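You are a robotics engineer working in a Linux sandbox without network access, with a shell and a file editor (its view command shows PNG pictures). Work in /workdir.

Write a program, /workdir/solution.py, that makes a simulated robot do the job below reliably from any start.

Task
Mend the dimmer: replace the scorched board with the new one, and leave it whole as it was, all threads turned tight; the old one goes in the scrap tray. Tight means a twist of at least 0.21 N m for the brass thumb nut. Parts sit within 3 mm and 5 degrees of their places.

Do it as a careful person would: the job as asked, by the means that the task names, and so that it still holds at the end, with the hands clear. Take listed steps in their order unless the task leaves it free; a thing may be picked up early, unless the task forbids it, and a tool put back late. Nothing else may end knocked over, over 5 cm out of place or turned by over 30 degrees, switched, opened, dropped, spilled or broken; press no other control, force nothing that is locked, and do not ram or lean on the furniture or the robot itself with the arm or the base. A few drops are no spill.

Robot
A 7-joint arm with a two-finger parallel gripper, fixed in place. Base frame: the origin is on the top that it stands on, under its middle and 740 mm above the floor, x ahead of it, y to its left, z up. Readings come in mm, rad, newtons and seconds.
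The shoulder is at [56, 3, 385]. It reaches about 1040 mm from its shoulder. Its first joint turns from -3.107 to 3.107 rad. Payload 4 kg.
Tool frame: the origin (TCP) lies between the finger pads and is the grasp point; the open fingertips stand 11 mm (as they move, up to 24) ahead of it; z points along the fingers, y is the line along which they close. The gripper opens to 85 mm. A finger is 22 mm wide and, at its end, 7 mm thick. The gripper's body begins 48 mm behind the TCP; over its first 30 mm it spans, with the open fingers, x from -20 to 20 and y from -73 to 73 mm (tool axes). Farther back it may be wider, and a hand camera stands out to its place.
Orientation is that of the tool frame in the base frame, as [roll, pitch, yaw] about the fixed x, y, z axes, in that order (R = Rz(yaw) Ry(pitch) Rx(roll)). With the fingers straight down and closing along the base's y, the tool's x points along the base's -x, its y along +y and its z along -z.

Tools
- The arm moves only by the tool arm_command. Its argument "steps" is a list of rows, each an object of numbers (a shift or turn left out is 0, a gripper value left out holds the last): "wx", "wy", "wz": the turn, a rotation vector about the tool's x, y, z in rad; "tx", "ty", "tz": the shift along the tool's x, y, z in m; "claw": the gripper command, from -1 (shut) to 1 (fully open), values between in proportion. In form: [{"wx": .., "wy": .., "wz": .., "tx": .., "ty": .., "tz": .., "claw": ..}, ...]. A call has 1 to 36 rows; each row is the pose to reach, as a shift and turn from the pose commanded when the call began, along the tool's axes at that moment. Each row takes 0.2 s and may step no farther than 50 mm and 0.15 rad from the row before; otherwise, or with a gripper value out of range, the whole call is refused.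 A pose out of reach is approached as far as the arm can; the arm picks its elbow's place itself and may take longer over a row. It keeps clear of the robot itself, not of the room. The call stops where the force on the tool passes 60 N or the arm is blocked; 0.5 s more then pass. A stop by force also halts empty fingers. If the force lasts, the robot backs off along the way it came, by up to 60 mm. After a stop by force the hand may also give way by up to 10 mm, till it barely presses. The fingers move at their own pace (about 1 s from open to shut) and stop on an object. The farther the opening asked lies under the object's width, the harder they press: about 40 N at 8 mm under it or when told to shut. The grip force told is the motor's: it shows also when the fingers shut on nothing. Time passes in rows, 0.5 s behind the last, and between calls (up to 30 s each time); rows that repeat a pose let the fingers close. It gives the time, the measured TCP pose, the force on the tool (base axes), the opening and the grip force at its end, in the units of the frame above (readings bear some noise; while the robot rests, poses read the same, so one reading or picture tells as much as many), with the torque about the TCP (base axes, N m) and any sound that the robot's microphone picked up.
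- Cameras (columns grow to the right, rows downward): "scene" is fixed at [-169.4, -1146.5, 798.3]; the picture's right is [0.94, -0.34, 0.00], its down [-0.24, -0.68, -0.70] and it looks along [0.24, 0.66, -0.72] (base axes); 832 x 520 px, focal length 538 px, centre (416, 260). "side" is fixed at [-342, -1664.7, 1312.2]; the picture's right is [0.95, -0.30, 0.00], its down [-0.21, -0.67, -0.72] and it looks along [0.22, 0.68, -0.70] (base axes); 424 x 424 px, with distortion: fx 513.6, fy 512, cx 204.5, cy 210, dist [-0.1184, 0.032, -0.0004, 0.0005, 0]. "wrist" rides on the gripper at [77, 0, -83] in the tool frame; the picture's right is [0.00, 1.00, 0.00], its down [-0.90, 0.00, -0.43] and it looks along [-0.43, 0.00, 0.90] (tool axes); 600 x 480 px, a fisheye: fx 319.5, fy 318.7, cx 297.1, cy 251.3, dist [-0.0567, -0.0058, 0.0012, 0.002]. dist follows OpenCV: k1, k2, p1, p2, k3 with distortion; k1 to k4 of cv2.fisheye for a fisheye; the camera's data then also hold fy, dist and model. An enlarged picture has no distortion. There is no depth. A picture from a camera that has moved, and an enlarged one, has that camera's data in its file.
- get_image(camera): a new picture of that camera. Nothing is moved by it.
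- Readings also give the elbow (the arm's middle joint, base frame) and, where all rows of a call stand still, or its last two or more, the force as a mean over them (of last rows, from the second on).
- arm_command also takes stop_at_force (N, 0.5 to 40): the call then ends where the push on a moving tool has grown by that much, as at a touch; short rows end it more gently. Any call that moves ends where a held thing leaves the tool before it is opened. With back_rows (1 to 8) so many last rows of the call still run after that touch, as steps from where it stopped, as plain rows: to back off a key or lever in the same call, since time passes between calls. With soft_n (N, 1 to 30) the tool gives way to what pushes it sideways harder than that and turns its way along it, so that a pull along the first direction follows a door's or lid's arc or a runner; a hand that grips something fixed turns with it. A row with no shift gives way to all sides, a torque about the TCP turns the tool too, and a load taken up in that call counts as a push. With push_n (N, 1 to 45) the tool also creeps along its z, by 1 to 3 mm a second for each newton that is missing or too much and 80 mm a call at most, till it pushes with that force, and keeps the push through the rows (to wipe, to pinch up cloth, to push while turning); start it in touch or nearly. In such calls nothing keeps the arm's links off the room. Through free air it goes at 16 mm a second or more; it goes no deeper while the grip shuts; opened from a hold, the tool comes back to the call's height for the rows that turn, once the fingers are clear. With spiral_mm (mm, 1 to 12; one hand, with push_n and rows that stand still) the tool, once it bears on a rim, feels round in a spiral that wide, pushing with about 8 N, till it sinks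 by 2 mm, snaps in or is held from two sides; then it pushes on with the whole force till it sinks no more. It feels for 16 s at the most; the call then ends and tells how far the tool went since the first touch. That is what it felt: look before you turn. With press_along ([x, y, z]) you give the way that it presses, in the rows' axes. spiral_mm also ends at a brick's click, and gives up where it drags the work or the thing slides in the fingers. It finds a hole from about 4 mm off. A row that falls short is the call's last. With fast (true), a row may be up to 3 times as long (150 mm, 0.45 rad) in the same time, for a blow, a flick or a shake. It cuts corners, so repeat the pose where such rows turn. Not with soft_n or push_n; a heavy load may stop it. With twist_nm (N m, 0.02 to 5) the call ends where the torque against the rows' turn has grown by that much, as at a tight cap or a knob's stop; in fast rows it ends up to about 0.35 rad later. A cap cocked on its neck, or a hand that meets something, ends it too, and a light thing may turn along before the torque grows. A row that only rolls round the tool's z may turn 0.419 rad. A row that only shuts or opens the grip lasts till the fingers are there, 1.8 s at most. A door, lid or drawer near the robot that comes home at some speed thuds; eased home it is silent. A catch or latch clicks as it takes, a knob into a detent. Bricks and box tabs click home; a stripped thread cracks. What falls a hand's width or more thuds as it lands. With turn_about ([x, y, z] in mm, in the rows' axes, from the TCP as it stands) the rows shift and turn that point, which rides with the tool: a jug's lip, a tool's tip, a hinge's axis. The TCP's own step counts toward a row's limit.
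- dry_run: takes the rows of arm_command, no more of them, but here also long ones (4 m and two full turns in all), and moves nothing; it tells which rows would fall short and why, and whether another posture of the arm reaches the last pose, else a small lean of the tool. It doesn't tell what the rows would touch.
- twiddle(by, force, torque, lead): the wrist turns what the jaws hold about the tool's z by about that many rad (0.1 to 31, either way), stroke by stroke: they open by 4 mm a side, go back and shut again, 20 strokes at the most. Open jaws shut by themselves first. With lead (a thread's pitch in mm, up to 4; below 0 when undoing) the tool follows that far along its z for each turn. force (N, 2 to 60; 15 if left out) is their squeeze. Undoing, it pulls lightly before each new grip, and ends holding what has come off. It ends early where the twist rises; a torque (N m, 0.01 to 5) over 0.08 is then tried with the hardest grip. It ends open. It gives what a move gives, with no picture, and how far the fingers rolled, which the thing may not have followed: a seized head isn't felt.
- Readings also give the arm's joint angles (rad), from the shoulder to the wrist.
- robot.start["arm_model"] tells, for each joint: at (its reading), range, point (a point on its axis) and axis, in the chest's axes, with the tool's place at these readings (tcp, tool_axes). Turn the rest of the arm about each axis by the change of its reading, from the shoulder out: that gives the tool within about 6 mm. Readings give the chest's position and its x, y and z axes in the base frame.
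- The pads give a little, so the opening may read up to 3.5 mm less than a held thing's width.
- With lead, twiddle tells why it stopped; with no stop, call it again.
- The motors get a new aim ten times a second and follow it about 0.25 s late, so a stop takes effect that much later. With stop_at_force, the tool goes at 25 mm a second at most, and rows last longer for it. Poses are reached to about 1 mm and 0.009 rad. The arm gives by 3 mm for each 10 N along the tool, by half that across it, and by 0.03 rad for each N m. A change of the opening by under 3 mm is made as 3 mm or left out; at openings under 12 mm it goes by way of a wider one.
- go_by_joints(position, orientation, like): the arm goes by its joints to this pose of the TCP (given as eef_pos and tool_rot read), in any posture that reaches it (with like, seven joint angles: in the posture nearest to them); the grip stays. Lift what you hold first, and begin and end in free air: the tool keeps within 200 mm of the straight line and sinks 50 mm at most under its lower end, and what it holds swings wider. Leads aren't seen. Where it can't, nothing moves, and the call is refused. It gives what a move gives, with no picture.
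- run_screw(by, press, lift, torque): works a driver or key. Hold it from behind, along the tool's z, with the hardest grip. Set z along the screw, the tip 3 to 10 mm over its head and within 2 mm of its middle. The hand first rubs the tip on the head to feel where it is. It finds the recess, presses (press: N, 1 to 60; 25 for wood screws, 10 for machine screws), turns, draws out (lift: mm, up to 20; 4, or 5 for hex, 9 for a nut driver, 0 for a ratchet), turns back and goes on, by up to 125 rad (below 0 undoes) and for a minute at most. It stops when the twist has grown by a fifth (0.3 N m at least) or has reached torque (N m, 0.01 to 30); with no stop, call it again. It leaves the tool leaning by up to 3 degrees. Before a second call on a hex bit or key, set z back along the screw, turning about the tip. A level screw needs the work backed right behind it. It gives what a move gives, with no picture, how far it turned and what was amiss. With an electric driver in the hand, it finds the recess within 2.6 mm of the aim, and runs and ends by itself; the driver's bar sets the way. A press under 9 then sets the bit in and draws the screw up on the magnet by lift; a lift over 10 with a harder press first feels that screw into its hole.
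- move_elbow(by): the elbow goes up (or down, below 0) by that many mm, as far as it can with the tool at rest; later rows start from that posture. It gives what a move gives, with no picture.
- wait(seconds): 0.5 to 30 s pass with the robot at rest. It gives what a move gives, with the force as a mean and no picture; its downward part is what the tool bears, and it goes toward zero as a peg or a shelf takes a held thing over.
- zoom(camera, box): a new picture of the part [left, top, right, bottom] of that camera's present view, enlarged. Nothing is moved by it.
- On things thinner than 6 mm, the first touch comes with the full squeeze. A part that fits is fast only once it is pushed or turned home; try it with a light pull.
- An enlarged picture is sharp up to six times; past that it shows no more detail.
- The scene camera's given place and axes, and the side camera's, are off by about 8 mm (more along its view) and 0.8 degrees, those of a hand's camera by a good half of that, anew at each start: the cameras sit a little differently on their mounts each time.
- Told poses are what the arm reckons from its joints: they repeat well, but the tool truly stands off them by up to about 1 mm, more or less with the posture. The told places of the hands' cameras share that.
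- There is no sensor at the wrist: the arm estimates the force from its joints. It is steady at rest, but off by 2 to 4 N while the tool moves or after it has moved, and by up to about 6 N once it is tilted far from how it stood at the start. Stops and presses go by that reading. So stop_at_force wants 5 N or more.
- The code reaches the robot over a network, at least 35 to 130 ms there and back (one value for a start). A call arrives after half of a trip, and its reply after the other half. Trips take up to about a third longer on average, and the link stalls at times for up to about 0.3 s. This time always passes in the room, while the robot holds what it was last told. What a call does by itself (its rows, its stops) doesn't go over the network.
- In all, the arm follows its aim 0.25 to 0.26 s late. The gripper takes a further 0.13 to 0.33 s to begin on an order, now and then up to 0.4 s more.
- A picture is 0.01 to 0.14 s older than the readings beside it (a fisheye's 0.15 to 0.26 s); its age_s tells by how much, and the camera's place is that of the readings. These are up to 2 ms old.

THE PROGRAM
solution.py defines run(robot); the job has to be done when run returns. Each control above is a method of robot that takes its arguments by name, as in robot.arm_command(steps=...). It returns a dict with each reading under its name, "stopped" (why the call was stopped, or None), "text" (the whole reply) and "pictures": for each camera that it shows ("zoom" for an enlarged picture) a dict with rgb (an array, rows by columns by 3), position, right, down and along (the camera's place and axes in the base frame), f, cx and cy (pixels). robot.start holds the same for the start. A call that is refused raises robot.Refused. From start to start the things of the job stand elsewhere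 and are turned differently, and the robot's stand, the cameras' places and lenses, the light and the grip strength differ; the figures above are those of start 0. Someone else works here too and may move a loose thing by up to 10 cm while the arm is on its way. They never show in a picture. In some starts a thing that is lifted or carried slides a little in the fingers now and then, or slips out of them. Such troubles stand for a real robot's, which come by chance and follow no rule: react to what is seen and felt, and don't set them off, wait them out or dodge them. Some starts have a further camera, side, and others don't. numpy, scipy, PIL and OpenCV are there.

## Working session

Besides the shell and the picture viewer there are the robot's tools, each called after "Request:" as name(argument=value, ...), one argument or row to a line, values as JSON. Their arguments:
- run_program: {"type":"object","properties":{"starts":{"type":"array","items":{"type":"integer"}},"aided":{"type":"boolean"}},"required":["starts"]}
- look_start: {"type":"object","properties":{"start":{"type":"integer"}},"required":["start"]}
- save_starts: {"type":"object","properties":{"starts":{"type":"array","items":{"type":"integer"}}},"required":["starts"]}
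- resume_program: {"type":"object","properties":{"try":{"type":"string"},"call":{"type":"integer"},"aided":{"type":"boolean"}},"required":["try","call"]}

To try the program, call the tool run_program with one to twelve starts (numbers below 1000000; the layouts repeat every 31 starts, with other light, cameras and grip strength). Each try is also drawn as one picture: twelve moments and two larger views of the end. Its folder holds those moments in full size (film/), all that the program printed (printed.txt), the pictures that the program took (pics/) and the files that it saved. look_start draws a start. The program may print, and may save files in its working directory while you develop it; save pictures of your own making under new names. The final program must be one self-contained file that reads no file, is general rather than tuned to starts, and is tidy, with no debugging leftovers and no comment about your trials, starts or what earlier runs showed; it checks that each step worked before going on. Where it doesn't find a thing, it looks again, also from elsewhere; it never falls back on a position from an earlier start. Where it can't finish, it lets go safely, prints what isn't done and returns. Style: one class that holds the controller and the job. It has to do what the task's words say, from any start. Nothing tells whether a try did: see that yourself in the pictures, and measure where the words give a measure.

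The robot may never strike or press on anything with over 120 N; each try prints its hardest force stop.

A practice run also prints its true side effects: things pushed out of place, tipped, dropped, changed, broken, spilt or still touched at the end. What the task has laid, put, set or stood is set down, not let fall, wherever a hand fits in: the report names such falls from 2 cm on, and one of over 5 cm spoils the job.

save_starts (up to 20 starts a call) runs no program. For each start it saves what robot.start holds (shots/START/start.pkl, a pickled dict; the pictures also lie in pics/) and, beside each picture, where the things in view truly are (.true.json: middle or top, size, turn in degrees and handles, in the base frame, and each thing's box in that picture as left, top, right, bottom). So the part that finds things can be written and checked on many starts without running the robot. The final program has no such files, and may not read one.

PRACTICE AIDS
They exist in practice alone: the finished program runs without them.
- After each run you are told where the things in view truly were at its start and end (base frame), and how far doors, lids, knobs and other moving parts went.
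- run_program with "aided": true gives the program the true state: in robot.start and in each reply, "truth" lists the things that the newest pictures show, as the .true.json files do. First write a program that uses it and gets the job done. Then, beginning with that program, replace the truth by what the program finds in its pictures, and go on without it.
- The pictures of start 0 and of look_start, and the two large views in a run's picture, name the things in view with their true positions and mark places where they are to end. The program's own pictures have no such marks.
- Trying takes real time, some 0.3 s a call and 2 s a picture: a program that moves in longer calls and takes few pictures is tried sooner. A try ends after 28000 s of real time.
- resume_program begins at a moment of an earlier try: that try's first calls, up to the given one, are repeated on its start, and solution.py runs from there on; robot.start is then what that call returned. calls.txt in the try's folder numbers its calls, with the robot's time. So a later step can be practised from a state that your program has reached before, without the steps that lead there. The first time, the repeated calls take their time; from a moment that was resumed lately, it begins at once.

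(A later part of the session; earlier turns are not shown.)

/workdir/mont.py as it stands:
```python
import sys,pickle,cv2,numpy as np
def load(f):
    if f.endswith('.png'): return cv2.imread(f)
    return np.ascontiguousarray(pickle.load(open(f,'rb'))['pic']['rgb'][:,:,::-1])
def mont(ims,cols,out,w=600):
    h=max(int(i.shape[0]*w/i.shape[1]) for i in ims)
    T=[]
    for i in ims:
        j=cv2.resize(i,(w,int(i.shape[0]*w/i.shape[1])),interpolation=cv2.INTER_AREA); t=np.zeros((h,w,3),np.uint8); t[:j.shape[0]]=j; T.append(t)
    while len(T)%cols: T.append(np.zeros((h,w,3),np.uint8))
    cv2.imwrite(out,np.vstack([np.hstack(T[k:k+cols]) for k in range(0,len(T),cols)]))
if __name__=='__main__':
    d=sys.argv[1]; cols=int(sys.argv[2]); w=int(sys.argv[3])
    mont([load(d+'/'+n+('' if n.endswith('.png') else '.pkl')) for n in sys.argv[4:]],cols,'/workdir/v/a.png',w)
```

```bash
cd /workdir && sed -n 1230,1771p solution.py
```

```text
        for roll, yaw in product((0, 90, 180, 270), yaws):
            resting = flat(x, y, heights[cells(place)], heading(centre) + yaw) @ lying(name, roll)
            resting[:2, 3] += (place - carry(resting, core(name)))[:2]
            loose = centre @ flat(yaw=yaw) @ rolled(roll) @ flat(*-core(name))
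            for pose, doubt, bonus in ((resting, LEVEL, 0.15), (loose, FREE, 0)):
                if name in NUTS or tilt(pose) < 2.3:
                    yield pose, doubt, bonus

    def fit_fallen(self, name, views, rough, least=0.55):
        """The pose of a fallen part, or None if none fits clear of the other things. A part whose
        ends look alike is taken to point as it last did."""
        heights, others = self.heights(name, shrink=24), self.bodies(self.standing(name))
        poses, merits = [], []
        for pose, doubt, bonus in self.attitudes(name, rough, heights):
            pose = fit(views, SHAPES[name], pose, doubt, 9, others).pose
            result = fit(views, SHAPES[name], pose, doubt, 4, others)
            inner = carry(result.pose, (0, 0, 0.75 * size(name)[2]))
            if result.quality > least and inner[2] > heights[cells(inner)]:
                poses.append(result.pose)
                merits.append(result.quality + bonus)
        if not poses:
            return None
        centres = poses @ flat(*core(name))
        turns = Rotation.from_matrix(centres[:, :3, :3])
        scores = self.coverage(name, views, centres[:, :3, 3], turns)
        pose = poses[np.argmax(scores / max(scores.max(), 1) + merits)]
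        if name not in BOARDS and pose[:3, 0] @ self.at[name][:3, 0] < 0:
            pose = pose @ flat(yaw=np.pi)
        return spun_level(pose) if name in NUTS else pose

    def spot_fallen(self, name, views, span):
        """Yields the poses that may be a fallen part's, within span of where it was last known,
        passing over whatever only has its colour."""
        body, axis = SHAPES[name][0], np.arange(-span, span, 6)
        places = lattice(*self.at[name][:2, 3:] + axis, np.arange(3, 130, 8)).reshape(-1, 3)
        places = places[places[:, 2] > self.heights(name, shrink=24)[cells(places)]]
        shunned = [(pose, other) for pose, other in self.bodies(self.standing(name, "chassis"))
                   if other.colours[:1] == body.colours[:1]]
        for _ in range(4):
            for view, (pose, lookalike) in product(views, shunned):
                blank_out(view, pose, [lookalike])
            votes = sum(self.tint(view, body, places) for view in views)
            likely = places[votes >= min(0.7 * votes.max(), votes.max())]
            rough = swarm(partial(self.coverage, name, views), likely, body) @ flat(*-core(name))
            pose, shunned = self.fit_fallen(name, views, rough), [(rough, body)]
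            if pose is not None:
                yield pose

    def verify_fallen(self, name, rough, turn):
        """Looks closely at what may be a fallen part; notes its pose and tells whether it is."""
        last, pose, self.at[name] = self.at[name], None, rough
        with suppress(RuntimeError):
            views = self.look_round(name, turn, name in NUTS)
            pose = self.fit_fallen(name, views, rough, 0.65 if name in NUTS else 0.55)
        self.at[name] = last if pose is None else pose
        return pose is not None

    def locate_fallen(self, name):
        """Finds a part that has fallen, in whatever attitude it lies and on whatever."""
        for turn, span in ((0.3, 150), (0, 650), (-0.3, 150)):
            with suppress(RuntimeError):
                views = self.overview() if span > 150 else self.look_round(name, turn, False)
                candidates = self.spot_fallen(name, views, span)
                if any(self.verify_fallen(name, rough, -turn) for rough in candidates):
                    if tilt(self.at[name]) < 0.01 and abs(self.at[name][2, 3]) < 1:
                        self.fallen.discard(name)
                    return
        raise RuntimeError(f"the fallen {name} was not found")

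    # -------------------------------------------------------------------------------- planning

    def free_spots(self, name):
        """Level poses on clear mat for a part to wait at, the roomiest and handiest first. A nut
        can roll, so it is kept well away from the bench's edge and from tall things."""
        length, width, height = size(name)
        claimed = np.zeros_like(self.ground)
        for points in (points for other, points in self.claims.items() if other != name):
            claimed[cells(points[points[:, 2] < height + 8])] = 1
        depth = inland(self.bench)
        bare = self.mat & (depth > 20) & (self.heights(name) < 1)
        room, unclaimed = inland(bare), inland(bare & (widened(claimed, 6) < 1))
        places = COARSE[::3, ::3].reshape(-1, 3)
        radii = norm(places[:, :2] - self.shoulder[:2], axis=1)
        places = places[(room[cells(places)] > width / 2) & (depth[cells(places)] > 90)
                        & (radii > 260) & (radii < 700)]
        footprint = filling(solid(0, 0, 0, 0, length, width), 12, [0])
        yaws = np.radians(np.arange(0, 360, 90 if name in set(NUTS) - self.fallen else 10))
        under = cells(np.array([places[:, None] + carry(flat(yaw=yaw), footprint) for yaw in yaws]))
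        margins, spare = room[under].min(2), unclaimed[under].min(2)
        leeway = np.minimum(depth - 60, inland(self.ground < 100))[cells(places)]
        leeway = np.minimum(leeway, 150) if name in NUTS else 0
        costs = norm(places - self.at["chassis"][:3, 3], axis=1) - 10 * np.minimum(spare, 45)
        if name in self.fallen:
            bearings = np.arctan2(*(places - self.shoulder).T[1::-1])
            askew = np.sin(yaws[:, None] - bearings) ** 2
            costs = costs / 10 - np.minimum(margins, 140) - leeway + 300 * askew
        elif name in self.spots:
            turns = np.abs(wrap(yaws - heading(self.spots[name])))[:, None]
            costs = norm(places - self.spots[name][:3, 3], axis=1) + 50 * turns
        else:
            costs = costs - 3 * leeway
        rows, columns = np.nonzero(margins > 7)
        best = np.argsort((costs + 900 * (spare <= 7))[rows, columns])[:1500]
        return [flat(*places[columns[index]], yaws[rows[index]]) for index in best]

    def places(self, name, site):
        """The poses in which a part may be set down on the bench, the tray or the chassis."""
        if site == "bench":
            return self.free_spots(name)
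        if site == "tray":
            return [self.at[site] @ flat(x, 0, 4, yaw) for x in (0, -14, 14) for yaw in (0, np.pi)]
        seat = self.at[site] @ SEATS[name]
        if name not in NUTS:
            return [seat]
        poses = [seat @ flat(z=THREAD_LENGTH, yaw=yaw) for yaw in TWELFTHS]
        return sorted(poses, key=lambda pose: abs(self.polar(pose @ self.grasp.pose)[5]))

    def open_grasps(self, name, kind, heights):
        """The grasps that the hand can take a part with where it is, the plainest first."""
        def awkwardness(grasp):
            tool = self.at[name] @ grasp.pose
            return grasp.cost + 0.1 * abs(self.polar(tool)[5]) + 9 * max(slant(tool) - 0.74, 0)

        if self.held:
            present = SimpleNamespace(**{**vars(self.grasp), "pose": inv(self.hold)})
            return [present] if present.kind <= kind else []
        askew = kind == PINCH and name in NUTS
        choices = pinches(name, self.at[name]) if askew else grasps(name, kind)
        return (grasp for grasp in sorted(choices, key=awkwardness)
                if self.workable(self.at[name] @ grasp.pose, hand_skin(grasp.opening), heights))

    def plan(self, name, site):
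        """A grasp that serves both where the part is and on the site, with the site and the place
        on it. If no one grasp does, the part has to stop on the bench first; a fallen part is put
        there as nearly upright as the hand can turn it, a pinched one just as it lay."""
        if name in self.fallen:
            options = [*product([MAKESHIFT], RELEASES[name], (0, 24), ["bench"])]
        else:
            options = [*product([PLAIN], [0], (0, 24), dict.fromkeys((site, "bench"))),
                       *product([MAKESHIFT], [0], (0, 24), ["bench"])]
        if name in NUTS + BOARDS:
            options += product([PINCH], [np.degrees(tilt(self.at[name]))], (0, 24), ["bench"])
        slack = 4 if self.held else 0
        for kind, angle, shrink, stop in options:
            heights, spots = self.heights(name, shrink=shrink), self.places(name, stop)
            for grasp in self.open_grasps(name, kind, heights):
                points = hand_skin(grasp.opening)
                for roll in {angle, -angle}:
                    attitude = lying(name, roll) @ flat(yaw=grasp.spin * (kind == MAKESHIFT))
                    tool = attitude @ grasp.pose
                    if carry(tool, points)[:, 2].min() < 1 - slack:
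                        continue
                    for spot in spots:
                        if self.workable(spot @ tool, points, heights, slack=slack):
                            return grasp, stop, spot @ attitude
        raise RuntimeError(f"there is no way to move the {name}")

    def reserve(self):
        """Goes through the job in thought and claims the room that each move will need, so that
        no part is put down in the way of a later one."""
        closed, bare = self.at, self.ground
        order = (*NUTS, "cover", "bar", *BOARDS)
        for name in (*BOARDS, "cover", "bar", *NUTS):
            removed = order[:order.index(name)]
            self.at = {part: pose for part, pose in closed.items() if part not in removed}
            site = {"old board": "tray", "new board": "chassis"}.get(name, "bench")
            with suppress(RuntimeError):
                grasp, site, goal = self.plan(name, site)
                points = np.r_[carry(grasp.pose, hand_skin(grasp.opening)), skin(SHAPES[name])]
                self.claims[name] = np.r_[carry(closed[name], points), carry(goal, points)]
                if site == "bench":
                    self.spots[name] = goal
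                    waiting = [(goal, body) for body in SHAPES[name]]
                    self.ground = stamp(self.ground.copy(), waiting, 6)
        self.at, self.ground = closed, bare

    # -------------------------------------------------------------------------------- handling

    def check_grip(self):
        """Raises, and counts the part as fallen, if the fingers' gap shows that it has gone."""
        if self.held and not self.grips(self.grasp.width, self.grasp.play):
            name, last = self.held, self.tool @ self.hold
            self.at[name], self.held = flat(*last[:2, 3], 0, heading(last)), None
            self.fallen.add(name)
            raise RuntimeError(f"the {name} is not between the fingers")

    def seen_hold(self):
        """How the part appears to sit in the fingers now, or None if it does not show clearly."""
        self.check_grip()
        view = self.picture(carry(self.tool @ self.hold, corners(self.held)))
        near, far = (fit([view], SHAPES[self.held], view.tool @ self.hold, IN_HAND, reach,
                         self.bodies(self.standing()), view.tool @ flat(z=16)) for reach in (3, 10))
        best = far if far.quality > near.quality + 0.06 else near
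        return inv(view.tool) @ best.pose if best.quality > 0.4 else None

    def check_hold(self):
        """Notes how the part sits in the fingers, as it may slide; tells whether that showed."""
        seen = self.seen_hold()
        if seen is not None:
            self.hold = seen @ self.bias
        return seen is not None

    def straddle(self, name, grasp):
        """Lowers the open fingers round a part, after a last look at it from close by."""
        self.jaws(grasp.opening)
        self.travel(backed(self.at[name] @ grasp.pose, HOVER))
        self.measure(name)
        tool = self.at[name] @ grasp.pose
        self.settle(backed(tool, 28))
        if self.creep(tool, 10, 5) and distance(self.tool, tool) > 2:
            raise RuntimeError(f"something is in the way of the fingers at the {name}")
        self.settle(tool)

    def take(self, name, grasp):
        """Notes that the shut fingers hold the part, and by how much the camera misjudges that."""
        if not self.grips(grasp.width, grasp.play):
            raise RuntimeError(f"the fingers missed the {name}")
        miss = change_between(self.at[name] @ grasp.pose, self.tool) * (1, 0, 1, 0, 1, 0)
        self.held, self.grasp, self.hold = name, grasp, inv(nudged(grasp.pose, miss))
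        self.mounted.discard(name)
        self.bias = np.eye(4)
        seen = self.seen_hold()
        if seen is not None and mismatch(name, seen, self.hold) < 3:
            self.bias = inv(seen) @ self.hold

    def slide_out(self):
        """Draws the held part out from under the stand's plate, should it reach under it."""
        part = carry(self.aim @ self.hold, skin(SHAPES[self.held]))
        if not covers(STAND[0], part, 8).any():
            return
        self.move(raised(self.aim, 5))
        points, heights = self.load_points(), self.heights()
        shifts = sorted(lattice(*[np.arange(-120, 121, 4)] * 2, [0]).reshape(-1, 3), key=norm)
        goals = [flat(*shift) @ self.aim for shift in shifts
                 if not covers(STAND[0], part + shift, 8).any()]
        if not goals:
            raise RuntimeError(f"the {self.held} is too far under the stand")
        free = (goal for goal in goals if self.workable(goal, points, heights))
        self.creep(next(free, goals[0]), 10, 5)

    def on_bench(self, name):
        return carry(self.at[name], corners(name))[:, 2].min() < 2.5

    def pick(self, name, grasp):
        """Grips a part and lifts it, gently till it is off whatever guides it."""
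        self.straddle(name, grasp)
        self.jaws(0)
        self.take(name, grasp)
        if self.on_bench(name):
            return self.slide_out()
        if self.creep(raised(self.aim, ENTRY[name] + 3), 25, 5):
            self.check_grip()
            raise RuntimeError(f"the {name} is stuck")
        self.check_hold()
        self.move(raised(self.aim, max(STUD_TOP + 15 - (self.tool @ self.hold)[2, 3], 0)))

    def shoves(self, name, heights):
        """The pushes along the bench that are open to a part and to the shut fingers behind it,
        the shortest first: each as the tool's first pose and the shift."""
        pose, body, points = self.at[name], skin(SHAPES[name]), hand_skin(0)
        crowded, slim = self.heights(shrink=24), -widened(-heights, 6)
        slim[inland(self.bench) < 20] = 999
        for length, turn in product((50, 80, 110), TWELFTHS[::3]):
            way = flat(*carry(pose, core(name))[:2], 5, heading(pose) + turn)
            shifts = [flat(*along * way[:3, 0]) for along in np.linspace(0, length, 9)]
            if min(self.headroom(shift @ pose, body, slim) for shift in shifts) < -3:
                continue
            behind = carry(inv(way) @ pose, body)[:, 0].min() - 18
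            for lean, side, yaw in product((0, -0.4, 0.4), (0, -6, 6, -11, 11), TWELFTHS[::3]):
                tool = gripping(way @ flat(behind, side, 0, yaw), lean)
                if self.workable(tool, points, crowded) and all(
                        self.workable(shift @ tool, points, heights) for shift in shifts):
                    yield tool, shifts[-1]
                    break

    def shove(self, name):
        """Pushes a part that leaves the fingers no room to where it leaves some, if it can be."""
        pose, heights = self.at[name], self.heights(name, shrink=24)
        for tool, shift in list(self.shoves(name, heights)):
            self.at[name] = shift @ pose
            freed = any(self.open_grasps(name, MAKESHIFT, heights))
            self.at[name] = pose
            if freed:
                self.jaws(0)
                self.travel(raised(tool, HOVER))
                if not self.creep(tool, 8, 5):
                    self.creep(shift @ tool, 8, 5)
                    self.at[name] = flat(*(self.aim - tool)[:2, 3]) @ pose
                self.move(raised(self.aim, HOVER))
                return

    def lower(self, goal, entry):
        """Lowers the held part to the goal, feeling for its guides where it catches on them; entry
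        is the height at which it meets them. If it does not get there, it is lifted free again."""
        def above():
            return raised(goal, entry + 4) @ inv(self.hold)

        def gap():
            return (self.tool @ self.hold)[2, 3] - goal[2, 3]

        if self.creep(above(), 9, 5):
            return False
        self.settle(above())
        for _ in range(3):
            self.creep(raised(self.aim, -gap() - 6), 5, 1.25)
            self.check_grip()
            if entry and gap() > 0.9 and self.held not in BOARDS:
                self.check_hold()
            if entry and gap() > 0.9:
                down = (-self.aim[2, :3]).tolist()
                self.send([np.zeros(6)] * 3, push_n=6, spiral_mm=3, press_along=down)
            cocked = norm(change_between(above(), self.tool)[3:]) > 0.06
            if not entry or gap() < 0.9 or cocked:
                break
        if -4 < gap() < (1.6 if entry else 5):
            return True
        self.check_hold()
        if self.creep(above(), 20):
            name = self.held
            self.let_go(self.tool @ self.hold)
            raise RuntimeError(f"the {name} has jammed")
        return False

    def let_go(self, pose):
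        self.jaws(self.grasp.opening)
        self.at[self.held], self.held = pose, None
        self.move(backed(self.aim, HOVER))

    def sight_stud(self, goal):
        """The held nut's goal, corrected by a look at the stud. The more the camera leans over the
        nut, the farther the hand draws back to see past it; a hidden stud is left to be felt."""
        above, points, heights = self.aim, self.load_points(), self.heights()
        for back in 55 * max(above[2, 0], 0) + np.array([0, 15, 30]):
            tool = flat(*carry(flat(yaw=heading(above)), (-back, 0, 0))) @ above
            if self.workable(tool, points, heights, 0):
                self.move(tool)
            with suppress(RuntimeError):
                goal = raised(self.sight("stud", raised(goal, -THREAD_LENGTH)), THREAD_LENGTH)
                break
        self.move(above)
        return goal

    def check_place(self, name, goal, guided):
        """Raises unless a part that has been let go shows at its goal, from here or elsewhere."""
        try:
            seen = self.sight(name, goal, ON_THREAD if name in NUTS else LEVEL, 4 if guided else 9)
        except RuntimeError:
            self.locate(name)
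            seen = self.at[name]
        if mismatch(name, seen, goal) > (3.5 if guided else 20):
            self.at[name] = seen
            raise RuntimeError(f"the {name} does not sit in its place")

    def set_down(self, site):
        """Puts the held part down on the site, or else on the bench, and checks that it sits there.
        Returns which of the two it was, or None if the part is not yet upright."""
        name = self.held
        if site != "bench" and self.grasp.kind == PLAIN:
            self.confirm("cover" if name in NUTS else "bar" if name == "cover" else site)
        _, site, goal = self.plan(name, site)
        guided = site == "chassis"
        self.travel(raised(goal, STUD_TOP + 30 - goal[2, 3] if guided else HOVER) @ inv(self.hold))
        if not self.check_hold() and site != "bench":
            return self.set_down("bench")
        if guided and name in NUTS:
            goal = self.sight_stud(goal)
        if not self.lower(goal, ENTRY[name] * guided):
            if site != "bench":
                return self.set_down("bench")
            self.mat[cells(carry(goal, skin(SHAPES[name])))] = False
            raise RuntimeError(f"something is in the way of the {name}")
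        self.let_go(goal)
        if tilt(goal) > 0.01:
            return None
        self.fallen.discard(name)
        self.check_place(name, goal, guided)
        if guided:
            self.mounted.add(name)
        return site

    def fetch(self, name, site):
        """Finds a part and picks it up for the site. One that is hemmed in is only pushed out."""
        self.locate(name)
        try:
            grasp = self.plan(name, site)[0]
        except RuntimeError:
            if self.on_bench(name):
                self.shove(name)
            raise
        self.pick(name, grasp)

    def transfer(self, name, site):
        """Brings a part to the site, by way of the bench where it has to be gripped anew."""
        for _ in range(5):
            if not self.held:
                if site == "chassis" and name not in NUTS and name not in self.fallen:
                    self.locate(site)
                self.fetch(name, site)
            if self.set_down(site) == site:
                return
        raise RuntimeError(f"the {name} could not be brought to the {site}")

    # -------------------------------------------------------------------------------- the nuts

    def take_stance(self, name, way):
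        """Straddles a nut at the start of the longest stroke that the hand can make round it,
        leaning as little as its reach allows. Returns the grasp and the stroke's angle."""
        heights, points = self.heights(), hand_skin(size(name)[0] + SPREAD)
        yaws = self.polar(self.at[name])[0] + way * np.linspace(-2.3, 2.3, 24)
        poses = [flat(*self.at[name][:3, 3], yaw) for yaw in yaws]
        for grasp in (grasp for grasp in grasps(name) if grasp.yaw == 0):
            free = [self.workable(pose @ grasp.pose, points, heights, HOVER + 10) for pose in poses]
            runs = groupby(range(len(free)), free.__getitem__)
            arc = max((list(indices) for usable, indices in runs if usable), key=len, default=[])
            if len(arc) > 10:
                self.at[name] = poses[arc[0]]
                self.straddle(name, grasp)
                return grasp, yaws[arc[-1]] - yaws[arc[0]]
        raise RuntimeError(f"there is no room to turn the {name}")

    def swing(self, name, angle, opening, rise=0, **options):
        """Sets the fingers, then swings the tool round the nut's axis, anticlockwise from above."""
        centre = carry(inv(self.aim), self.at[name][:3, 3])
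        upright = self.aim[2, 2] < -0.999
        axis = np.array([0, 0, -1]) if upright else self.aim[2, :3]
        count = int(abs(angle) / (0.41 if upright else 0.14)) + 1
        changes = []
        for share in np.arange(count + 1) / count:
            turn = axis * angle * share
            orbit = 0 if upright else centre - Rotation.from_rotvec(turn).apply(centre)
            changes.append(np.r_[orbit + axis * rise * share, turn])
        self.opening, self.at[name] = opening, raised(self.at[name], rise)
        stopped = self.send(changes, **options)
        if stopped and not options:
            raise RuntimeError(f"the hand was stopped at the {name} ({stopped})")
        if opening < size(name)[0] and not self.grips(size(name)[0]):
            raise RuntimeError(f"the fingers missed the {name}")
        return stopped

    def backed_off(self, name):
        """How far a nut is above its seat."""
        return self.at[name][2, 3] - SEATS[name][2, 3]

    def unscrew(self, name):
        """Turns a nut off its thread, stroke by stroke, and lifts it off the stud."""
        self.locate(name)
        grasp, stroke = self.take_stance(name, 1)
        advance = PITCH * stroke / (2 * np.pi)
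        for _ in range(int((THREAD_LENGTH + 4) / advance)):
            self.swing(name, stroke, 0, np.clip(THREAD_LENGTH - self.backed_off(name), 0, advance))
            if self.backed_off(name) > THREAD_LENGTH - 0.01:
                gripped = self.aim
                caught = self.creep(raised(gripped, ENTRY[name] + 4), 7)
                if not self.grips(grasp.width):
                    raise RuntimeError(f"the fingers slid off the {name}")
                if not caught:
                    self.at[name] = self.tool @ inv(grasp.pose)
                    return self.take(name, grasp)
                self.move(gripped)
            self.swing(name, -stroke, grasp.width + 9)
        raise RuntimeError(f"the {name} did not come off")

    def tighten(self, name):
        """Runs a nut down with a light grip, then turns it tight with the hardest one."""
        grasp, stroke = self.take_stance(name, -1)
        advance = PITCH * -stroke / (2 * np.pi)
        for _ in range(int((self.backed_off(name) + 1) / advance) + 1):
            self.swing(name, stroke, grasp.width - 3, -np.clip(self.backed_off(name), 0, advance))
            self.swing(name, -stroke, grasp.width + 9)
        self.move(raised(self.aim, HOVER))
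        self.take_stance(name, -1)
        if self.backed_off(name) > 1.5:
            raise RuntimeError(f"the {name} has not run down to the cover")
        start = self.aim
        for _ in range(4):
            tight = self.swing(name, -1.9, 0, twist_nm=TWIST)
            self.jaws(grasp.width + 9)
            self.settle(start)
            if tight:
                self.swing(name, -1, 0)
                self.jaws(grasp.opening)
                return self.move(raised(self.aim, HOVER))
        raise RuntimeError(f"the {name} turns without getting tight")

    # --------------------------------------------------------------------------------- the job

    def take_off(self, name):
        if name in NUTS and name in self.mounted:
            self.unscrew(name)
        if name in BOARDS:
            self.mounted.discard(name)
        self.transfer(name, "tray" if name in BOARDS else "bench")

    def put_on(self, name):
        if name in self.mounted:
            self.locate(name)
        else:
            self.transfer(name, "chassis")
        if name in NUTS:
            self.tighten(name)
        self.claims.pop(name, None)

    def empty_hand(self):
        if self.held:
            self.set_down("bench")

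    def back_off(self):
        """Frees the hand from whatever it is at, without letting go of a part that it carries."""
        with suppress(RuntimeError, self.robot.Refused):
            self.check_grip()
        if not self.held:
            self.jaws(max(self.opening, 50))
        if self.aim[2, 3] < 300:
            self.creep(self.reachable(raised(self.aim, 40)), 25, 5)

    def persist(self, step, *arguments):
        """Tries a step till it has worked, a few times at most; tells whether it has."""
        for _ in range(8):
            try:
                step(*arguments)
                return True
            except (RuntimeError, self.robot.Refused) as trouble:
                print(f"Trouble: {trouble}.")
                self.back_off()
        return False

    def run(self):
        steps = [("find the parts", self.survey), ("plan where parts can wait", self.reserve),
                 *[(f"take the {name} out", self.take_off, name)
                   for name in (*NUTS, "cover", "bar", "old board")],
                 *[(f"put the {name} in", self.put_on, name)
                   for name in ("new board", "bar", "cover", *NUTS)]]
        while steps and self.persist(*steps[0][1:]):
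            steps.pop(0)
        self.persist(self.empty_hand)
        self.back_off()
        left = "; ".join(step[0] for step in steps)
        print(f"Not done: {left}." if left else "The dimmer is mended.")


def run(robot):
    DimmerRepair(robot).run()
```

```bash
cd /workdir && cat build.sh; ls src; cat devsol.py | head -120; tail -n 75 runs/070_start223/calls.txt | cut -c1-200
```

```text
cd /workdir && cat src/*.py > main.py
a_head.py
b_sight.py
c_arm.py
d_survey.py
e_handle.py
f_nuts.py
g_job.py
z_end.py
import sys; sys.path.insert(0,'/workdir')
import dbg, main as M
def run(robot):
    spy=dbg.install(robot); j=M.DimmerRepair(spy)
    try: j.run()
    finally: dbg.state(j)
480 959.7 s move_elbow
481 962.4 s arm_command
482 963.5 s wait
483 963.5 s zoom
484 964.8 s arm_command
485 965.6 s move_elbow
486 967.4 s arm_command
487 968.3 s arm_command
488 970.6 s arm_command
489 972.3 s move_elbow
490 975.1 s arm_command
491 976.1 s wait
492 976.2 s zoom
493 978.5 s move_elbow
494 981.1 s arm_command
495 982.2 s wait
496 982.2 s zoom
497 983.5 s arm_command
498 984.3 s move_elbow
499 985.8 s arm_command
500 986.9 s arm_command
501 989.1 s arm_command
502 990.7 s move_elbow
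503 993.5 s arm_command
504 994.5 s wait
505 994.5 s zoom
506 997.0 s move_elbow
507 999.8 s arm_command
508 1000.8 s wait
509 1000.8 s zoom
510 1002.1 s arm_command
511 1003.0 s move_elbow
512 1004.5 s arm_command
513 1006.1 s arm_command
514 1008.4 s arm_command
515 1010.1 s move_elbow
516 1012.9 s arm_command
517 1014.0 s wait
518 1014.0 s zoom
519 1016.9 s move_elbow
520 1019.5 s arm_command
521 1020.5 s wait
522 1020.6 s zoom
523 1021.7 s arm_command
524 1022.5 s move_elbow
525 1024.0 s arm_command
526 1025.0 s arm_command
527 1027.3 s arm_command
528 1029.0 s move_elbow
529 1031.9 s arm_command
530 1032.9 s wait
531 1033.0 s zoom
532 1035.4 s move_elbow
533 1038.0 s arm_command
534 1039.0 s wait
535 1039.1 s zoom
536 1040.3 s arm_command
537 1041.2 s move_elbow
538 1042.7 s arm_command
539 1043.8 s arm_command
540 1046.2 s arm_command
541 1047.8 s move_elbow
542 1050.7 s arm_command
543 1051.8 s wait
544 1051.8 s zoom
545 1054.2 s move_elbow
546 1056.8 s arm_command
547 1057.8 s wait
548 1057.9 s zoom
549 1059.1 s arm_command
550 1060.0 s move_elbow
551 1061.5 s arm_command
552 1062.6 s arm_command
553 1065.0 s arm_command
554 1067.3 s arm_command
```

```bash
cd /workdir && cat dbg.py; cat kin.py | head -80; cat rs204.py; cat t_204.py; cat offjob.py | head -80; ls runs/070_start223 runs/070_start228; nproc
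```

```text
"""development wrapper: logs every call and saves pictures with their context"""
import time,pickle,traceback,sys,os,builtins
import numpy as np, cv2
import main as M
np.set_printoptions(suppress=True,linewidth=220,precision=2)
T0=time.time(); LOG=None; JOB=None; N=[0]; TRUTH={}
def log(*a): print('[%4.0f]'%(time.time()-T0),*a,file=LOG,flush=True)
def xyy(T): return np.r_[T[:3,3],np.degrees(M.heading(T))]
def tilt(T): return np.degrees(np.arccos(min(1,abs(T[2,2]))))
class Spy:
    def __init__(s,r): s.r=r; s.start=r.start; s.Refused=r.Refused; s.n=0; s.truth=r.start.get('truth'); s.t=0
    def __getattr__(s,k):
        f=getattr(s.r,k)
        def g(**kw):
            s.n+=1
            try: r=f(**kw)
            except s.Refused as e: log('REFUSED',k,e); raise
            if r.get('truth'): s.truth=r['truth']
            s.t=r.get('time',s.t)
            if k in('get_image','zoom'): s.pic=list(r['pictures'].values())[0]; s.pic_truth=r.get('truth')
            elif k=='dry_run': log('  #%d dry'%s.n,r['text'][:200].replace('\n',' | '))
            elif k!='wait':
                ex=[x[:150] for x in r['text'].split('\n') if not x.startswith(("joints allow",'time','eef_pos','tool_rot','force:','torque:','finger_gap','grip_force','joint angles','elbow','chest','mean force'))]
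                log('  #%d %s'%(s.n,k[:7]),len(kw.get('steps',[])),{a:b for a,b in kw.items() if a!='steps'} or '','t',r['time'],r['eef_pos'],'F',r['force'],'gap',r['finger_gap'],r['grip_force'],'q',np.array(r['joint angles']),ex or '')
            return r
        return g
def traced(cls,names):
    for n in names:
        if not hasattr(cls,n): continue
        def mk(n,f):
            def g(self,*a,**k):
                log(n,*[xyy(x) if isinstance(x,np.ndarray) and x.shape==(4,4) else x for x in a if isinstance(x,(str,int,float,np.ndarray))])
                try: return f(self,*a,**k)
                except RuntimeError as e: log('!!',n,'raised',e); raise
            return g
        setattr(cls,n,mk(n,getattr(cls,n)))
def install(robot):
    global LOG,JOB
    LOG=open('log.txt','w'); spy=Spy(robot); C=M.DimmerRepair
    traced(C,'survey calibrate reserve locate pick set_down unscrew tighten take_stance put_on take_off back_off rearrange shove verify_fallen'.split())
    pic=C.picture
    def picture(self,points=None):
        v=pic(self,points); N[0]+=1; v.id=N[0]
        p=dict(spy.pic); p['rgb']=cv2.imencode('.jpg',p['rgb'],[cv2.IMWRITE_JPEG_QUALITY,97,cv2.IMWRITE_JPEG_SAMPLING_FACTOR,cv2.IMWRITE_JPEG_SAMPLING_FACTOR_444])[1]
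        pickle.dump(dict(pic=p,tool=v.tool,gap=self.gap,mount=self.mount,at=dict(self.at),held=self.held,hold=self.hold,mounted=set(self.mounted),truth=spy.pic_truth,call=spy.n,more={k:v for k,v in vars(self).items() if k in('grasp','opening','aim','spots','bias','fallen')}),open('p%03d.pkl'%v.id,'wb'))
        return v
    C.picture=picture
    fit,search=M.fit,M.search
    def fit2(views,bodies,pose,doubt,reach=6,others=(),pivot=None):
        view=views[-1]; t=time.time(); r=fit(views,bodies,pose,doubt,reach,others,pivot)
        name=next((k for k,b in M.SHAPES.items() if b is bodies),'?'); name={'first nut':'nut','old board':'board'}.get(name,name)
        c=M.change_between(pose,r.pose)
        log(' fit p%03d'%view.id,name,'HELD' if pivot is not None else '','q %.2f n %d'%(r.quality,len(getattr(r,'edges',[]))),xyy(r.pose),'change',np.r_[c[:3],np.degrees(c[3:])])
        with open('fits.pkl','ab') as f: pickle.dump(dict(id=view.id,name=name,pose=r.pose,prior=pose,doubt=doubt,reach=reach,others=list(others),pivot=pivot,q=r.quality,bodies=bodies),f)
        return r
    def search2(views,bodies,near,span,*a,**k):
        t=time.time(); p,s=search(views,bodies,near,span,*a,**k); log(' search',[getattr(v,'id',0) for v in views],len(bodies),span,'score %.2f'%s,xyy(p),'was',xyy(near),'%.1fs'%(time.time()-t)); return p,s
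    M.fit,M.search=fit2,search2
    pl=C.plan
    def plan2(self,name,site):
        r=pl(self,name,site)
        if r[0].kind: log('planned',name,'kind',r[0].kind,'cost %.1f tilt %.0f -> %.0f'%(r[0].cost,np.degrees(M.tilt(self.at[name])),np.degrees(M.tilt(r[2]))))
        return r
    C.plan=plan2
    low=C.lower
    def low2(self,goal,entry):
        n=self.held; r=low(self,goal,entry); log('lowered',n,entry,r,'gap %.1f'%((self.tool@self.hold)[2,3]-goal[2,3]),xyy(goal)); return r
    C.lower=low2
    send=C.send
    def send2(self,changes,**o):
        aim=M.nudged(self.aim,changes[-1]); r=send(self,changes,**o); c=M.change_between(aim,self.tool)
        print('          miss',np.r_[aim[:3,:3]@c[:3],1000*aim[:3,:3]@c[3:]].round(1),file=LOG); return r
    C.send=send2
    return spy
def state(job,name='state'):
    pickle.dump({k:v for k,v in vars(job).items() if k not in('robot','lens','views')},open(name+'.pkl','wb'))
def revive(robot,run,n):
    """the job as it stood at picture n of that run (resume at the call printed by callof)"""
    spy=install(robot); j=M.DimmerRepair.__new__(M.DimmerRepair)
    vars(j).update(pickle.load(open('/workdir/runs/%s/state.pkl'%run,'rb')))
    d=pickle.load(open('/workdir/runs/%s/p%03d.pkl'%(run,n),'rb'))
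    for k in ('mount','at','held','hold','mounted'): setattr(j,k,d[k])
    j.robot=spy; j.lens=M.make_view(robot.get_image(camera='wrist')['pictures']['wrist'])
    j.note(robot.wait(seconds=0.5)); j.aim=j.tool; j.opening=0 if j.held else round(j.gap)
    if j.held: j.grasp=min(M.grasps(j.held),key=lambda g:np.abs((g.pose@j.hold-np.eye(4))*[100,100,100,1]).sum())
    vars(j).update(d.get('more',{})); j.aim=j.tool
    if not hasattr(j,'fallen') or 'fallen' not in d.get('more',{}): j.fallen=set()
    if j.held and not hasattr(j.grasp,'kind'): j.grasp=min(M.grasps(j.held),key=lambda g:np.abs((g.pose@j.hold-np.eye(4))*[100,100,100,1]).sum())
    return j
def finish(j,names):
    for n in names:
        if not j.persist(j.put_on,n): print('FAILED at',n); break
    else: print('finished')
    state(j)
import numpy as np,pickle,json
from scipy.spatial.transform import Rotation as Rot
def fk(m,q,chest):
    P=np.array(m['point']);A=np.array(m['axis']);A=A/np.linalg.norm(A,axis=1)[:,None];R=np.eye(3);t=np.zeros(3);pts=[]
    for i in range(7):
        pts.append(R@P[i]+t+chest)
        Ri=Rot.from_rotvec(A[i]*(q[i]-m['at'][i])).as_matrix()
        t=t+R@(P[i]-Ri@P[i]);R=R@Ri
    return R@np.array(m['tcp'])+t+chest,R@np.array(m['tool_axes']).T,pts
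if __name__=='__main__':
  for s in range(31):
    d=pickle.load(open(f'shots/{s}/start.pkl','rb'));m=d['arm_model'];ch=np.array(d['chest position'])
    t=json.load(open(f'shots/{s}/pics/000_scene.true.json'))['things']
    b=np.array(m['point'][0][:2])
    rad=lambda n:[int(np.linalg.norm(np.array(x.get('centre',x.get('top')))[:2]-b)) for x in t if x['name']==n]
    rel=lambda n:[int((x['yaw']-np.degrees(np.arctan2(*(np.array(x.get('centre',x.get('top')))[:2]-b)[::-1]))+180)%360-180) for x in t if x['name']==n]
    print(s,b,'nuts',rad('brass thumb nut'),rel('dimmer chassis'),'board',rad('new board'),rel('new board'),'tray',rad('scrap'),rel('scrap'))
  for q4 in (0.035,0.2,0.4,0.6,2.3,2.4,2.53):
    p,R,pts=fk(m,[0,0.5,0,q4,0,0.5,0],ch); print(q4,np.linalg.norm(pts[5]-pts[1]),np.round(pts[5]),np.round(pts[1]))
import sys,pickle; sys.path.insert(0,'/workdir')
import numpy as np, dbg, main as M
def job(robot):
    spy=dbg.install(robot); j=M.DimmerRepair.__new__(M.DimmerRepair)
    vars(j).update(pickle.load(open('/workdir/runs/061_start204/state.pkl','rb')))
    r=np.radians; F=M.flat
    j.at.update({'cover':F(458,226,0,r(-10)),'bar':F(710,28,0,r(-20)),'first nut':F(278,225),'second nut':F(206,260),'old board':F(704,173,4,r(-14)),'new board':F(73,235,0,r(116))})
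    j.mounted=set(); j.fallen=set(); j.held=None; j.claims={}; j.spots={}
    j.robot=spy; j.lens=M.make_view(robot.get_image(camera='wrist')['pictures']['wrist'])
    j.note(robot.wait(seconds=0.5)); j.aim=j.tool; j.opening=round(j.gap)
    return j
N='new board'
def truemap(j):
    xy=(M.lattice(np.arange(j.ground.shape[0]),np.arange(j.ground.shape[1]))*M.CELL-M.MAP_SPAN)
    near=(xy[...,0]<150)&(xy[...,1]>216)
    j.ground[near]=np.minimum(j.ground[near],140); j.ground[near&(xy[...,1]<372)]=0
def plant(j,x,y,deg):
    T=M.flat(x,y,0,np.radians(deg)); here=j.at[N]; j.at[N]=T; g=j.plan(N,'bench')[0]; j.at[N]=here
    dbg.log('PLANT',x,y,deg,'kind',g.kind,g.width,np.degrees(M.slant(T@g.pose))); print('plant',x,y,deg,'kind',g.kind,g.width,round(np.degrees(M.slant(T@g.pose))))
    H=j.heights(N,shrink=24); pts=M.hand_skin(g.opening)
    if not j.workable(here@g.pose,pts,H):
        ok=[s for s in j.free_spots(N) if j.workable(s@g.pose,pts,H)]
        j.places=lambda n,s: [p for p in ok if j.mat[M.cells(p[:3,3])]]; j.persist(j.transfer,N,'bench'); del j.places
    j.locate(N); j.pick(N,g)
    part=M.carry(T,M.skin(M.BOARD)); aim=M.raised(T,5)@M.inv(j.hold)
    shifts=sorted(M.lattice(*[np.arange(-120,121,4)]*2,[0]).reshape(-1,3),key=M.norm)
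    out=next(M.flat(*s)@aim for s in shifts if not M.covers(M.STAND[0],part+s,12).any() and j.workable(M.flat(*s)@aim,j.load_points(),j.heights(shrink=24)))
    j.travel(M.raised(out,60)); j.check_hold(); j.creep(out,10,5); j.creep(aim,10,5); j.lower(T,0); j.let_go(T)
    j.at[N]=M.flat(3,-2)@T
def recover(j):
    dbg.log('RECOVER'); ok=j.persist(j.transfer,N,'bench'); print('recovered',ok,dbg.xyy(j.at[N]).round()); return ok
import json,pickle,cv2,numpy as np, main as M
np.set_printoptions(suppress=True,precision=2,linewidth=200)
S=pickle.load(open('runs/061_start204/state.pkl','rb')); D='runs/060_start204/pics/'
base=json.load(open(D+'606_wrist.json'))
def view(n):
    p=json.load(open(D+n+'.json')); p['rgb']=cv2.imread(D+n+'.png')[:,:,::-1]
    v=M.make_view(p,S['mount']); v.tool=v.told@M.inv(S['camera']); M.blank_out(v,v.tool,M.hand(22)[:7]); return v
xyy=lambda T: np.r_[T[:3,3],np.degrees(M.heading(T))]
print('chassis',xyy(S['at']['chassis']))
g=[g for g in M.grasps('new board') if g.width<23]
for n in ['595_wrist','600_wrist','606_wrist','620_wrist','625_wrist']:
    v=view(n); best=None
    for gr in g[:14]:
        r=M.fit([v],M.BOARD,v.tool@M.inv(gr.pose),M.IN_HAND,10,(),v.tool@M.flat(z=16))
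        if best is None or r.quality>best.quality: best=r
    print(n,'tool',xyy(v.tool),'slant',np.degrees(M.slant(v.tool)).round(1),'board',xyy(best.pose),'tilt',np.degrees(M.tilt(best.pose)).round(1),'q',round(best.quality,2),'rel',M.change_between(S['at']['chassis'],best.pose)*[1,1,1,57,57,57])
    if n in('600_wrist',): hold=M.inv(v.tool)@best.pose
for n in ['599_zoom','600_wrist','602_zoom','603_wrist','606_wrist']:
    v=view(n); r=M.fit([v],M.SHAPES['chassis'],S['at']['chassis'],M.LEVEL,9,[(v.tool@hold,b) for b in M.BOARD])
    print(n,xyy(r.pose),round(r.quality,2))
from dv import *
def offjob(run,n):
    j=DimmerRepair.__new__(DimmerRepair); vars(j).update(pickle.load(open('runs/%s/state.pkl'%run,'rb')))
    d=pickle.load(open('runs/%s/p%03d.pkl'%(run,n),'rb'))
    for k in ('mount','at','held','hold','mounted','tool','gap'): setattr(j,k,d[k])
    vars(j).update(d['more']); return j
def show(j,extra=()):
    S=dict(vars(j)); S['at']={k:v for k,v in j.at.items() if k!=j.held}; im=topmap(S,extra)
    m=np.array(cells(j.at['chassis'][:3,3])).clip(260,760); return np.ascontiguousarray(im[m[0]-260:m[0]+260,m[1]-260:m[1]+260])
runs/070_start223:
calls.txt
film
film.png
pics
printed.txt
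solution.py

runs/070_start228:
calls.txt
film
film.png
pics
printed.txt
solution.py
2
```

```bash
cd /workdir && grep -n "move_elbow\|go_by" runs/070_start223/calls.txt | head -30; for d in runs/069_* runs/070_*; do echo $d $(grep -c move_elbow $d/calls.txt) $(grep -c go_by $d/calls.txt); done; ls runs/070_start223/pics | tail -30; sed -n 420,450p solution.py
```

```text
62:62 97.9 s move_elbow
98:98 213.6 s move_elbow
148:148 339.1 s move_elbow
156:156 356.2 s move_elbow
163:163 387.2 s move_elbow
393:393 792.7 s move_elbow
416:416 866.4 s move_elbow
439:439 902.7 s move_elbow
451:451 920.6 s move_elbow
459:459 928.7 s move_elbow
463:463 934.7 s move_elbow
467:467 940.9 s move_elbow
472:472 946.6 s move_elbow
476:476 953.0 s move_elbow
480:480 959.7 s move_elbow
485:485 965.6 s move_elbow
489:489 972.3 s move_elbow
493:493 978.5 s move_elbow
498:498 984.3 s move_elbow
502:502 990.7 s move_elbow
506:506 997.0 s move_elbow
511:511 1003.0 s move_elbow
515:515 1010.1 s move_elbow
519:519 1016.9 s move_elbow
524:524 1022.5 s move_elbow
528:528 1029.0 s move_elbow
532:532 1035.4 s move_elbow
537:537 1041.2 s move_elbow
541:541 1047.8 s move_elbow
545:545 1054.2 s move_elbow
runs/069_start206 4 0
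runs/069_start207 5 0
runs/069_start208 3 0
runs/069_start209 4 0
runs/069_start210 3 0
runs/069_start211 6 0
runs/069_start212 4 0
runs/069_start213 7 0
runs/069_start214 6 0
runs/069_start215 8 0
runs/069_start216 5 0
runs/069_start217 2 0
runs/070_start218 11 0
runs/070_start219 10 0
runs/070_start220 2 0
runs/070_start221 6 0
runs/070_start222 8 2
runs/070_start223 31 0
runs/070_start224 6 0
runs/070_start225 8 0
runs/070_start226 6 0
runs/070_start227 6 0
runs/070_start228 7 0
runs/070_start229 12 0
513_zoom.json
513_zoom.png
522_zoom.json
522_zoom.png
526_zoom.json
526_zoom.png
535_zoom.json
535_zoom.png
539_zoom.json
539_zoom.png
549_zoom.json
549_zoom.png
553_zoom.json
553_zoom.png
562_zoom.json
562_zoom.png
566_zoom.json
566_zoom.png
575_zoom.json
575_zoom.png
580_zoom.json
580_zoom.png
589_zoom.json
589_zoom.png
593_zoom.json
593_zoom.png
602_zoom.json
602_zoom.png
606_zoom.json
606_zoom.png
# ----------------------------------------------------------------------------------- pictures

def make_view(picture, mount=np.zeros(6)):
    """A picture with its camera's pose; mount is how the camera truly sits against the told one."""
    axes = np.c_[picture["right"], picture["down"], picture["along"]]
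    told = frame(picture["position"], Rotation.from_matrix(axes).as_rotvec())
    image = cv2.GaussianBlur(picture["rgb"].astype(np.float32), (0, 0), 0.9)
    return SimpleNamespace(
        told=told, pose=nudged(told, mount), image=image, masks={},
        usable=np.ones(image.shape[:2], np.uint8),
        focal=np.array([picture["f"], picture.get("fy") or picture["f"]]),
        centre=np.array([picture["cx"], picture["cy"]]) - 0.5,
        fisheye=picture["dist"] if picture.get("model") == "fisheye" else None)


def project(view, points):
    """The pixels at which the points show."""
    local = (points - view.pose[:3, 3]) @ view.pose[:3, :3]
    slope = local[..., :2] / np.maximum(local[..., 2:], 1e-3)
    if view.fisheye is not None:
        radius = norm(slope, axis=-1, keepdims=True) + 1e-9
        angle = np.arctan(radius)
        slope = slope / radius * angle * np.polyval([*view.fisheye[::-1], 1], angle ** 2)
    return np.clip(slope * view.focal + view.centre, -5000, 5000)


def sample(image, pixels, mode=cv2.INTER_NEAREST):
    """The image's values at the pixels, zero outside it."""
    count = pixels.size // 2
    spots = np.resize(pixels.astype(np.float32), (count // 256 + 1, 256, 2))
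    values = cv2.remap(image, spots, None, mode).reshape(-1, *image.shape[2:])
```

```bash
cd /workdir && ls runs/070_start228/pics | grep png | tr '\n' ' '; echo; awk '{print $1,$2,$4}' runs/070_start228/calls.txt | sed -n 215,391p | tr '\n' ';' | sed 's/arm_command/A/g'; cat dv.py | head -40
cat > solution.py <<'E'
import sys; sys.path.insert(0,'/workdir')
import numpy as np, main as M
def run(robot):
    r=robot.start
    def show(t,r): print(t, r['eef_pos'], r['tool_rot'], r['joint angles'], r['elbow'], r.get('stopped'), [x for x in r['text'].split('\n') if not x.startswith(('time','eef_pos','tool_rot','force:','torque:','finger_gap','grip_force','joint angles','elbow','chest','mean force'))])
    show('start',r)
    show('wait',robot.wait(seconds=0.5))
    r=robot.move_elbow(by=120); show('elbow',r)
    r=robot.move_elbow(by=-120); show('elbow-',r)
    r=robot.move_elbow(by=120); show('elbow',r)
E
```

```text
000_scene.png 000_side.png 000_wrist.png 001_scene.png 006_wrist.png 009_wrist.png 013_wrist.png 016_wrist.png 021_wrist.png 025_wrist.png 030_zoom.png 034_zoom.png 038_zoom.png 043_zoom.png 048_zoom.png 052_wrist.png 055_zoom.png 059_zoom.png 064_zoom.png 069_zoom.png 073_zoom.png 078_zoom.png 114_zoom.png 120_zoom.png 128_zoom.png 132_zoom.png 135_zoom.png 167_zoom.png 174_zoom.png 184_zoom.png 189_zoom.png 193_wrist.png 204_wrist.png 208_wrist.png 213_wrist.png 220_wrist.png 224_zoom.png 228_zoom.png 240_wrist.png 243_wrist.png 248_wrist.png 258_zoom.png 261_zoom.png 265_zoom.png 274_zoom.png 277_zoom.png 286_wrist.png 289_wrist.png 292_wrist.png 297_wrist.png 300_wrist.png 303_wrist.png 309_wrist.png 312_wrist.png 315_wrist.png 320_wrist.png 324_wrist.png 327_wrist.png 333_wrist.png 336_wrist.png 339_wrist.png 344_wrist.png 347_wrist.png 350_wrist.png 356_wrist.png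 359_wrist.png 362_wrist.png 367_wrist.png 370_wrist.png 373_wrist.png 379_wrist.png 382_wrist.png 385_wrist.png 390_wrist.png 393_wrist.png 396_wrist.png 401_wrist.png 405_wrist.png 408_wrist.png 412_wrist.png 416_wrist.png 419_wrist.png 425_wrist.png 428_wrist.png 431_wrist.png 436_wrist.png 439_wrist.png 442_wrist.png 
215 439.3 A;216 441.1 A;217 442.5 A;218 443.4 A;219 444.5 wait;220 444.6 zoom;221 448.6 A;222 449.6 wait;223 449.7 zoom;224 450.8 A;225 452.4 A;226 453.5 wait;227 453.6 zoom;228 454.5 A;229 456.3 A;230 457.1 A;231 457.9 A;232 458.6 A;233 460.5 A;234 461.6 wait;235 461.7 zoom;236 462.9 A;237 464.0 wait;238 464.1 zoom;239 465.9 A;240 470.0 A;241 471.6 A;242 474.0 A;243 478.7 A;244 480.5 A;245 481.6 wait;246 481.7 get_image;247 485.8 A;248 487.0 wait;249 487.1 get_image;250 491.2 A;251 492.3 wait;252 492.3 get_image;253 514.9 A;254 519.0 A;255 520.1 wait;256 520.2 get_image;257 524.3 A;258 525.4 wait;259 525.4 get_image;260 529.6 A;261 530.6 wait;262 530.7 get_image;263 550.6 A;264 555.3 A;265 557.4 A;266 558.5 wait;267 558.6 get_image;268 562.7 A;269 563.7 wait;270 563.8 get_image;271 567.9 A;272 569.0 wait;273 569.1 get_image;274 590.0 A;275 593.7 A;276 594.8 wait;277 594.9 get_image;278 596.3 move_elbow;279 600.3 A;280 601.4 wait;281 601.5 get_image;282 605.6 A;283 606.6 wait;284 606.7 get_image;285 625.9 A;286 630.6 A;287 632.6 A;288 633.7 wait;289 633.8 get_image;290 637.9 A;291 639.0 wait;292 639.0 get_image;293 643.1 A;294 644.2 wait;295 644.3 get_image;296 665.0 A;297 668.8 A;298 669.9 wait;299 669.9 get_image;300 674.0 A;301 675.1 wait;302 675.2 get_image;303 679.3 A;304 680.4 wait;305 680.5 get_image;306 698.6 A;307 703.3 A;308 705.4 A;309 706.5 wait;310 706.6 get_image;311 710.8 A;312 711.9 wait;313 712.0 get_image;314 716.1 A;315 717.2 wait;316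 717.2 get_image;317 740.2 A;318 744.0 A;319 745.1 wait;320 745.2 get_image;321 749.3 A;322 750.4 wait;323 750.6 get_image;324 754.8 A;325 755.9 wait;326 756.0 get_image;327 775.5 A;328 780.1 A;329 782.3 A;330 783.4 wait;331 783.4 get_image;332 787.6 A;333 788.7 wait;334 788.8 get_image;335 792.9 A;336 793.9 wait;337 794.0 get_image;338 820.8 A;339 824.6 A;340 825.7 wait;341 825.8 get_image;342 829.8 A;343 830.9 wait;344 831.0 get_image;345 835.1 A;346 836.2 wait;347 836.2 get_image;348 855.0 A;349 859.7 A;350 861.7 A;351 862.7 wait;352 862.8 get_image;353 866.9 A;354 868.0 wait;355 868.1 get_image;356 872.2 A;357 873.3 wait;358 873.4 get_image;359 896.6 A;360 900.4 A;361 901.5 wait;362 901.6 get_image;363 903.1 move_elbow;364 907.3 A;365 908.4 wait;366 908.4 get_image;367 912.6 A;368 913.6 wait;369 913.7 get_image;370 931.8 A;371 936.5 A;372 938.6 A;373 939.7 wait;374 939.8 get_image;375 943.9 A;376 945.0 wait;377 945.0 get_image;378 949.1 A;379 950.2 wait;380 950.3 get_image;381 973.2 A;382 977.0 A;383 978.0 wait;384 978.1 get_image;385 982.2 A;386 983.3 wait;387 983.4 get_image;388 987.5 A;389 988.5 wait;390 988.6 get_image;391 1005.4 A;"""dev helpers for the new run format"""
import pickle,glob,json,os,sys
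from main import *
from mont import mont
np.set_printoptions(suppress=True,linewidth=200,precision=2)
def xyy(T): return np.r_[T[:3,3],np.degrees(heading(T))]
def load(run,n,mount=None):
    d=pickle.load(open('runs/%s/p%03d.pkl'%(run,n),'rb'))
    p=dict(d['pic']); p['rgb']=cv2.imdecode(p['rgb'],1)
    v=make_view(p,d['mount'] if mount is None else mount); v.d=d; v.rgb=p['rgb']; v.tool=d['tool']; v.id=n
    blank_out(v,v.tool,hand(d['gap'])[:7]); return v
def fits(run):
    out=[]
    with open('runs/%s/fits.pkl'%run,'rb') as f:
        while True:
            try: out.append(pickle.load(f))
            except EOFError: return out
def draw(v,f=None,w=600,txt=''):
    im=np.ascontiguousarray(v.rgb[:,:,::-1]).copy(); scale=w/im.shape[1]
    cs,_=cv2.findContours(v.usable,cv2.RETR_LIST,cv2.CHAIN_APPROX_SIMPLE); cv2.drawContours(im,cs,-1,(255,255,0),1)
    im=cv2.resize(im,None,fx=scale,fy=scale,interpolation=cv2.INTER_CUBIC if scale>1 else cv2.INTER_AREA)
    for g in ([] if f is None else f if isinstance(f,list) else [f]):
      if hasattr(g,'edges'):
        for u,ok in zip(project(v,carry(g.pose,g.edges[:,:3])),g.found):
            cv2.circle(im,tuple(int(x) for x in ((u+.5)*scale-.5)*16),18,(255,0,255) if ok else (0,0,255),-1,cv2.LINE_AA,4)
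      txt+=' %.2f'%g.quality
    cv2.putText(im,'%s'%v.id+txt,(6,22),0,.7,(0,255,255),2)
    return im
def refit(run,f):
    v=load(run,f['id']); b=f['bodies'] if f['name']=='?' else SHAPES[{'nut':'first nut','board':'old board'}.get(f['name'],f['name'])]
    return v,fit([v],b,f['prior'],f['doubt'],f['reach'],f['others'],f['pivot'])
def showfits(run,ids,cols=3,w=600):
    ims=[]; F=fits(run)
    for i in ids:
        fs=[f for f in F if f['id']==i]
        if fs: rs=[refit(run,f) for f in fs]; ims.append(draw(rs[0][0],[r[1] for r in rs],w))
        else: ims.append(draw(load(run,i),None,w))
    mont(ims,cols,'v/a.png',w)
def topmap(S,extra=()):
    g=S['ground']; im=np.zeros(g.shape+(3,),np.uint8); im[S['bench']]=(70,70,70); im[S['mat']]=(140,90,50)
```

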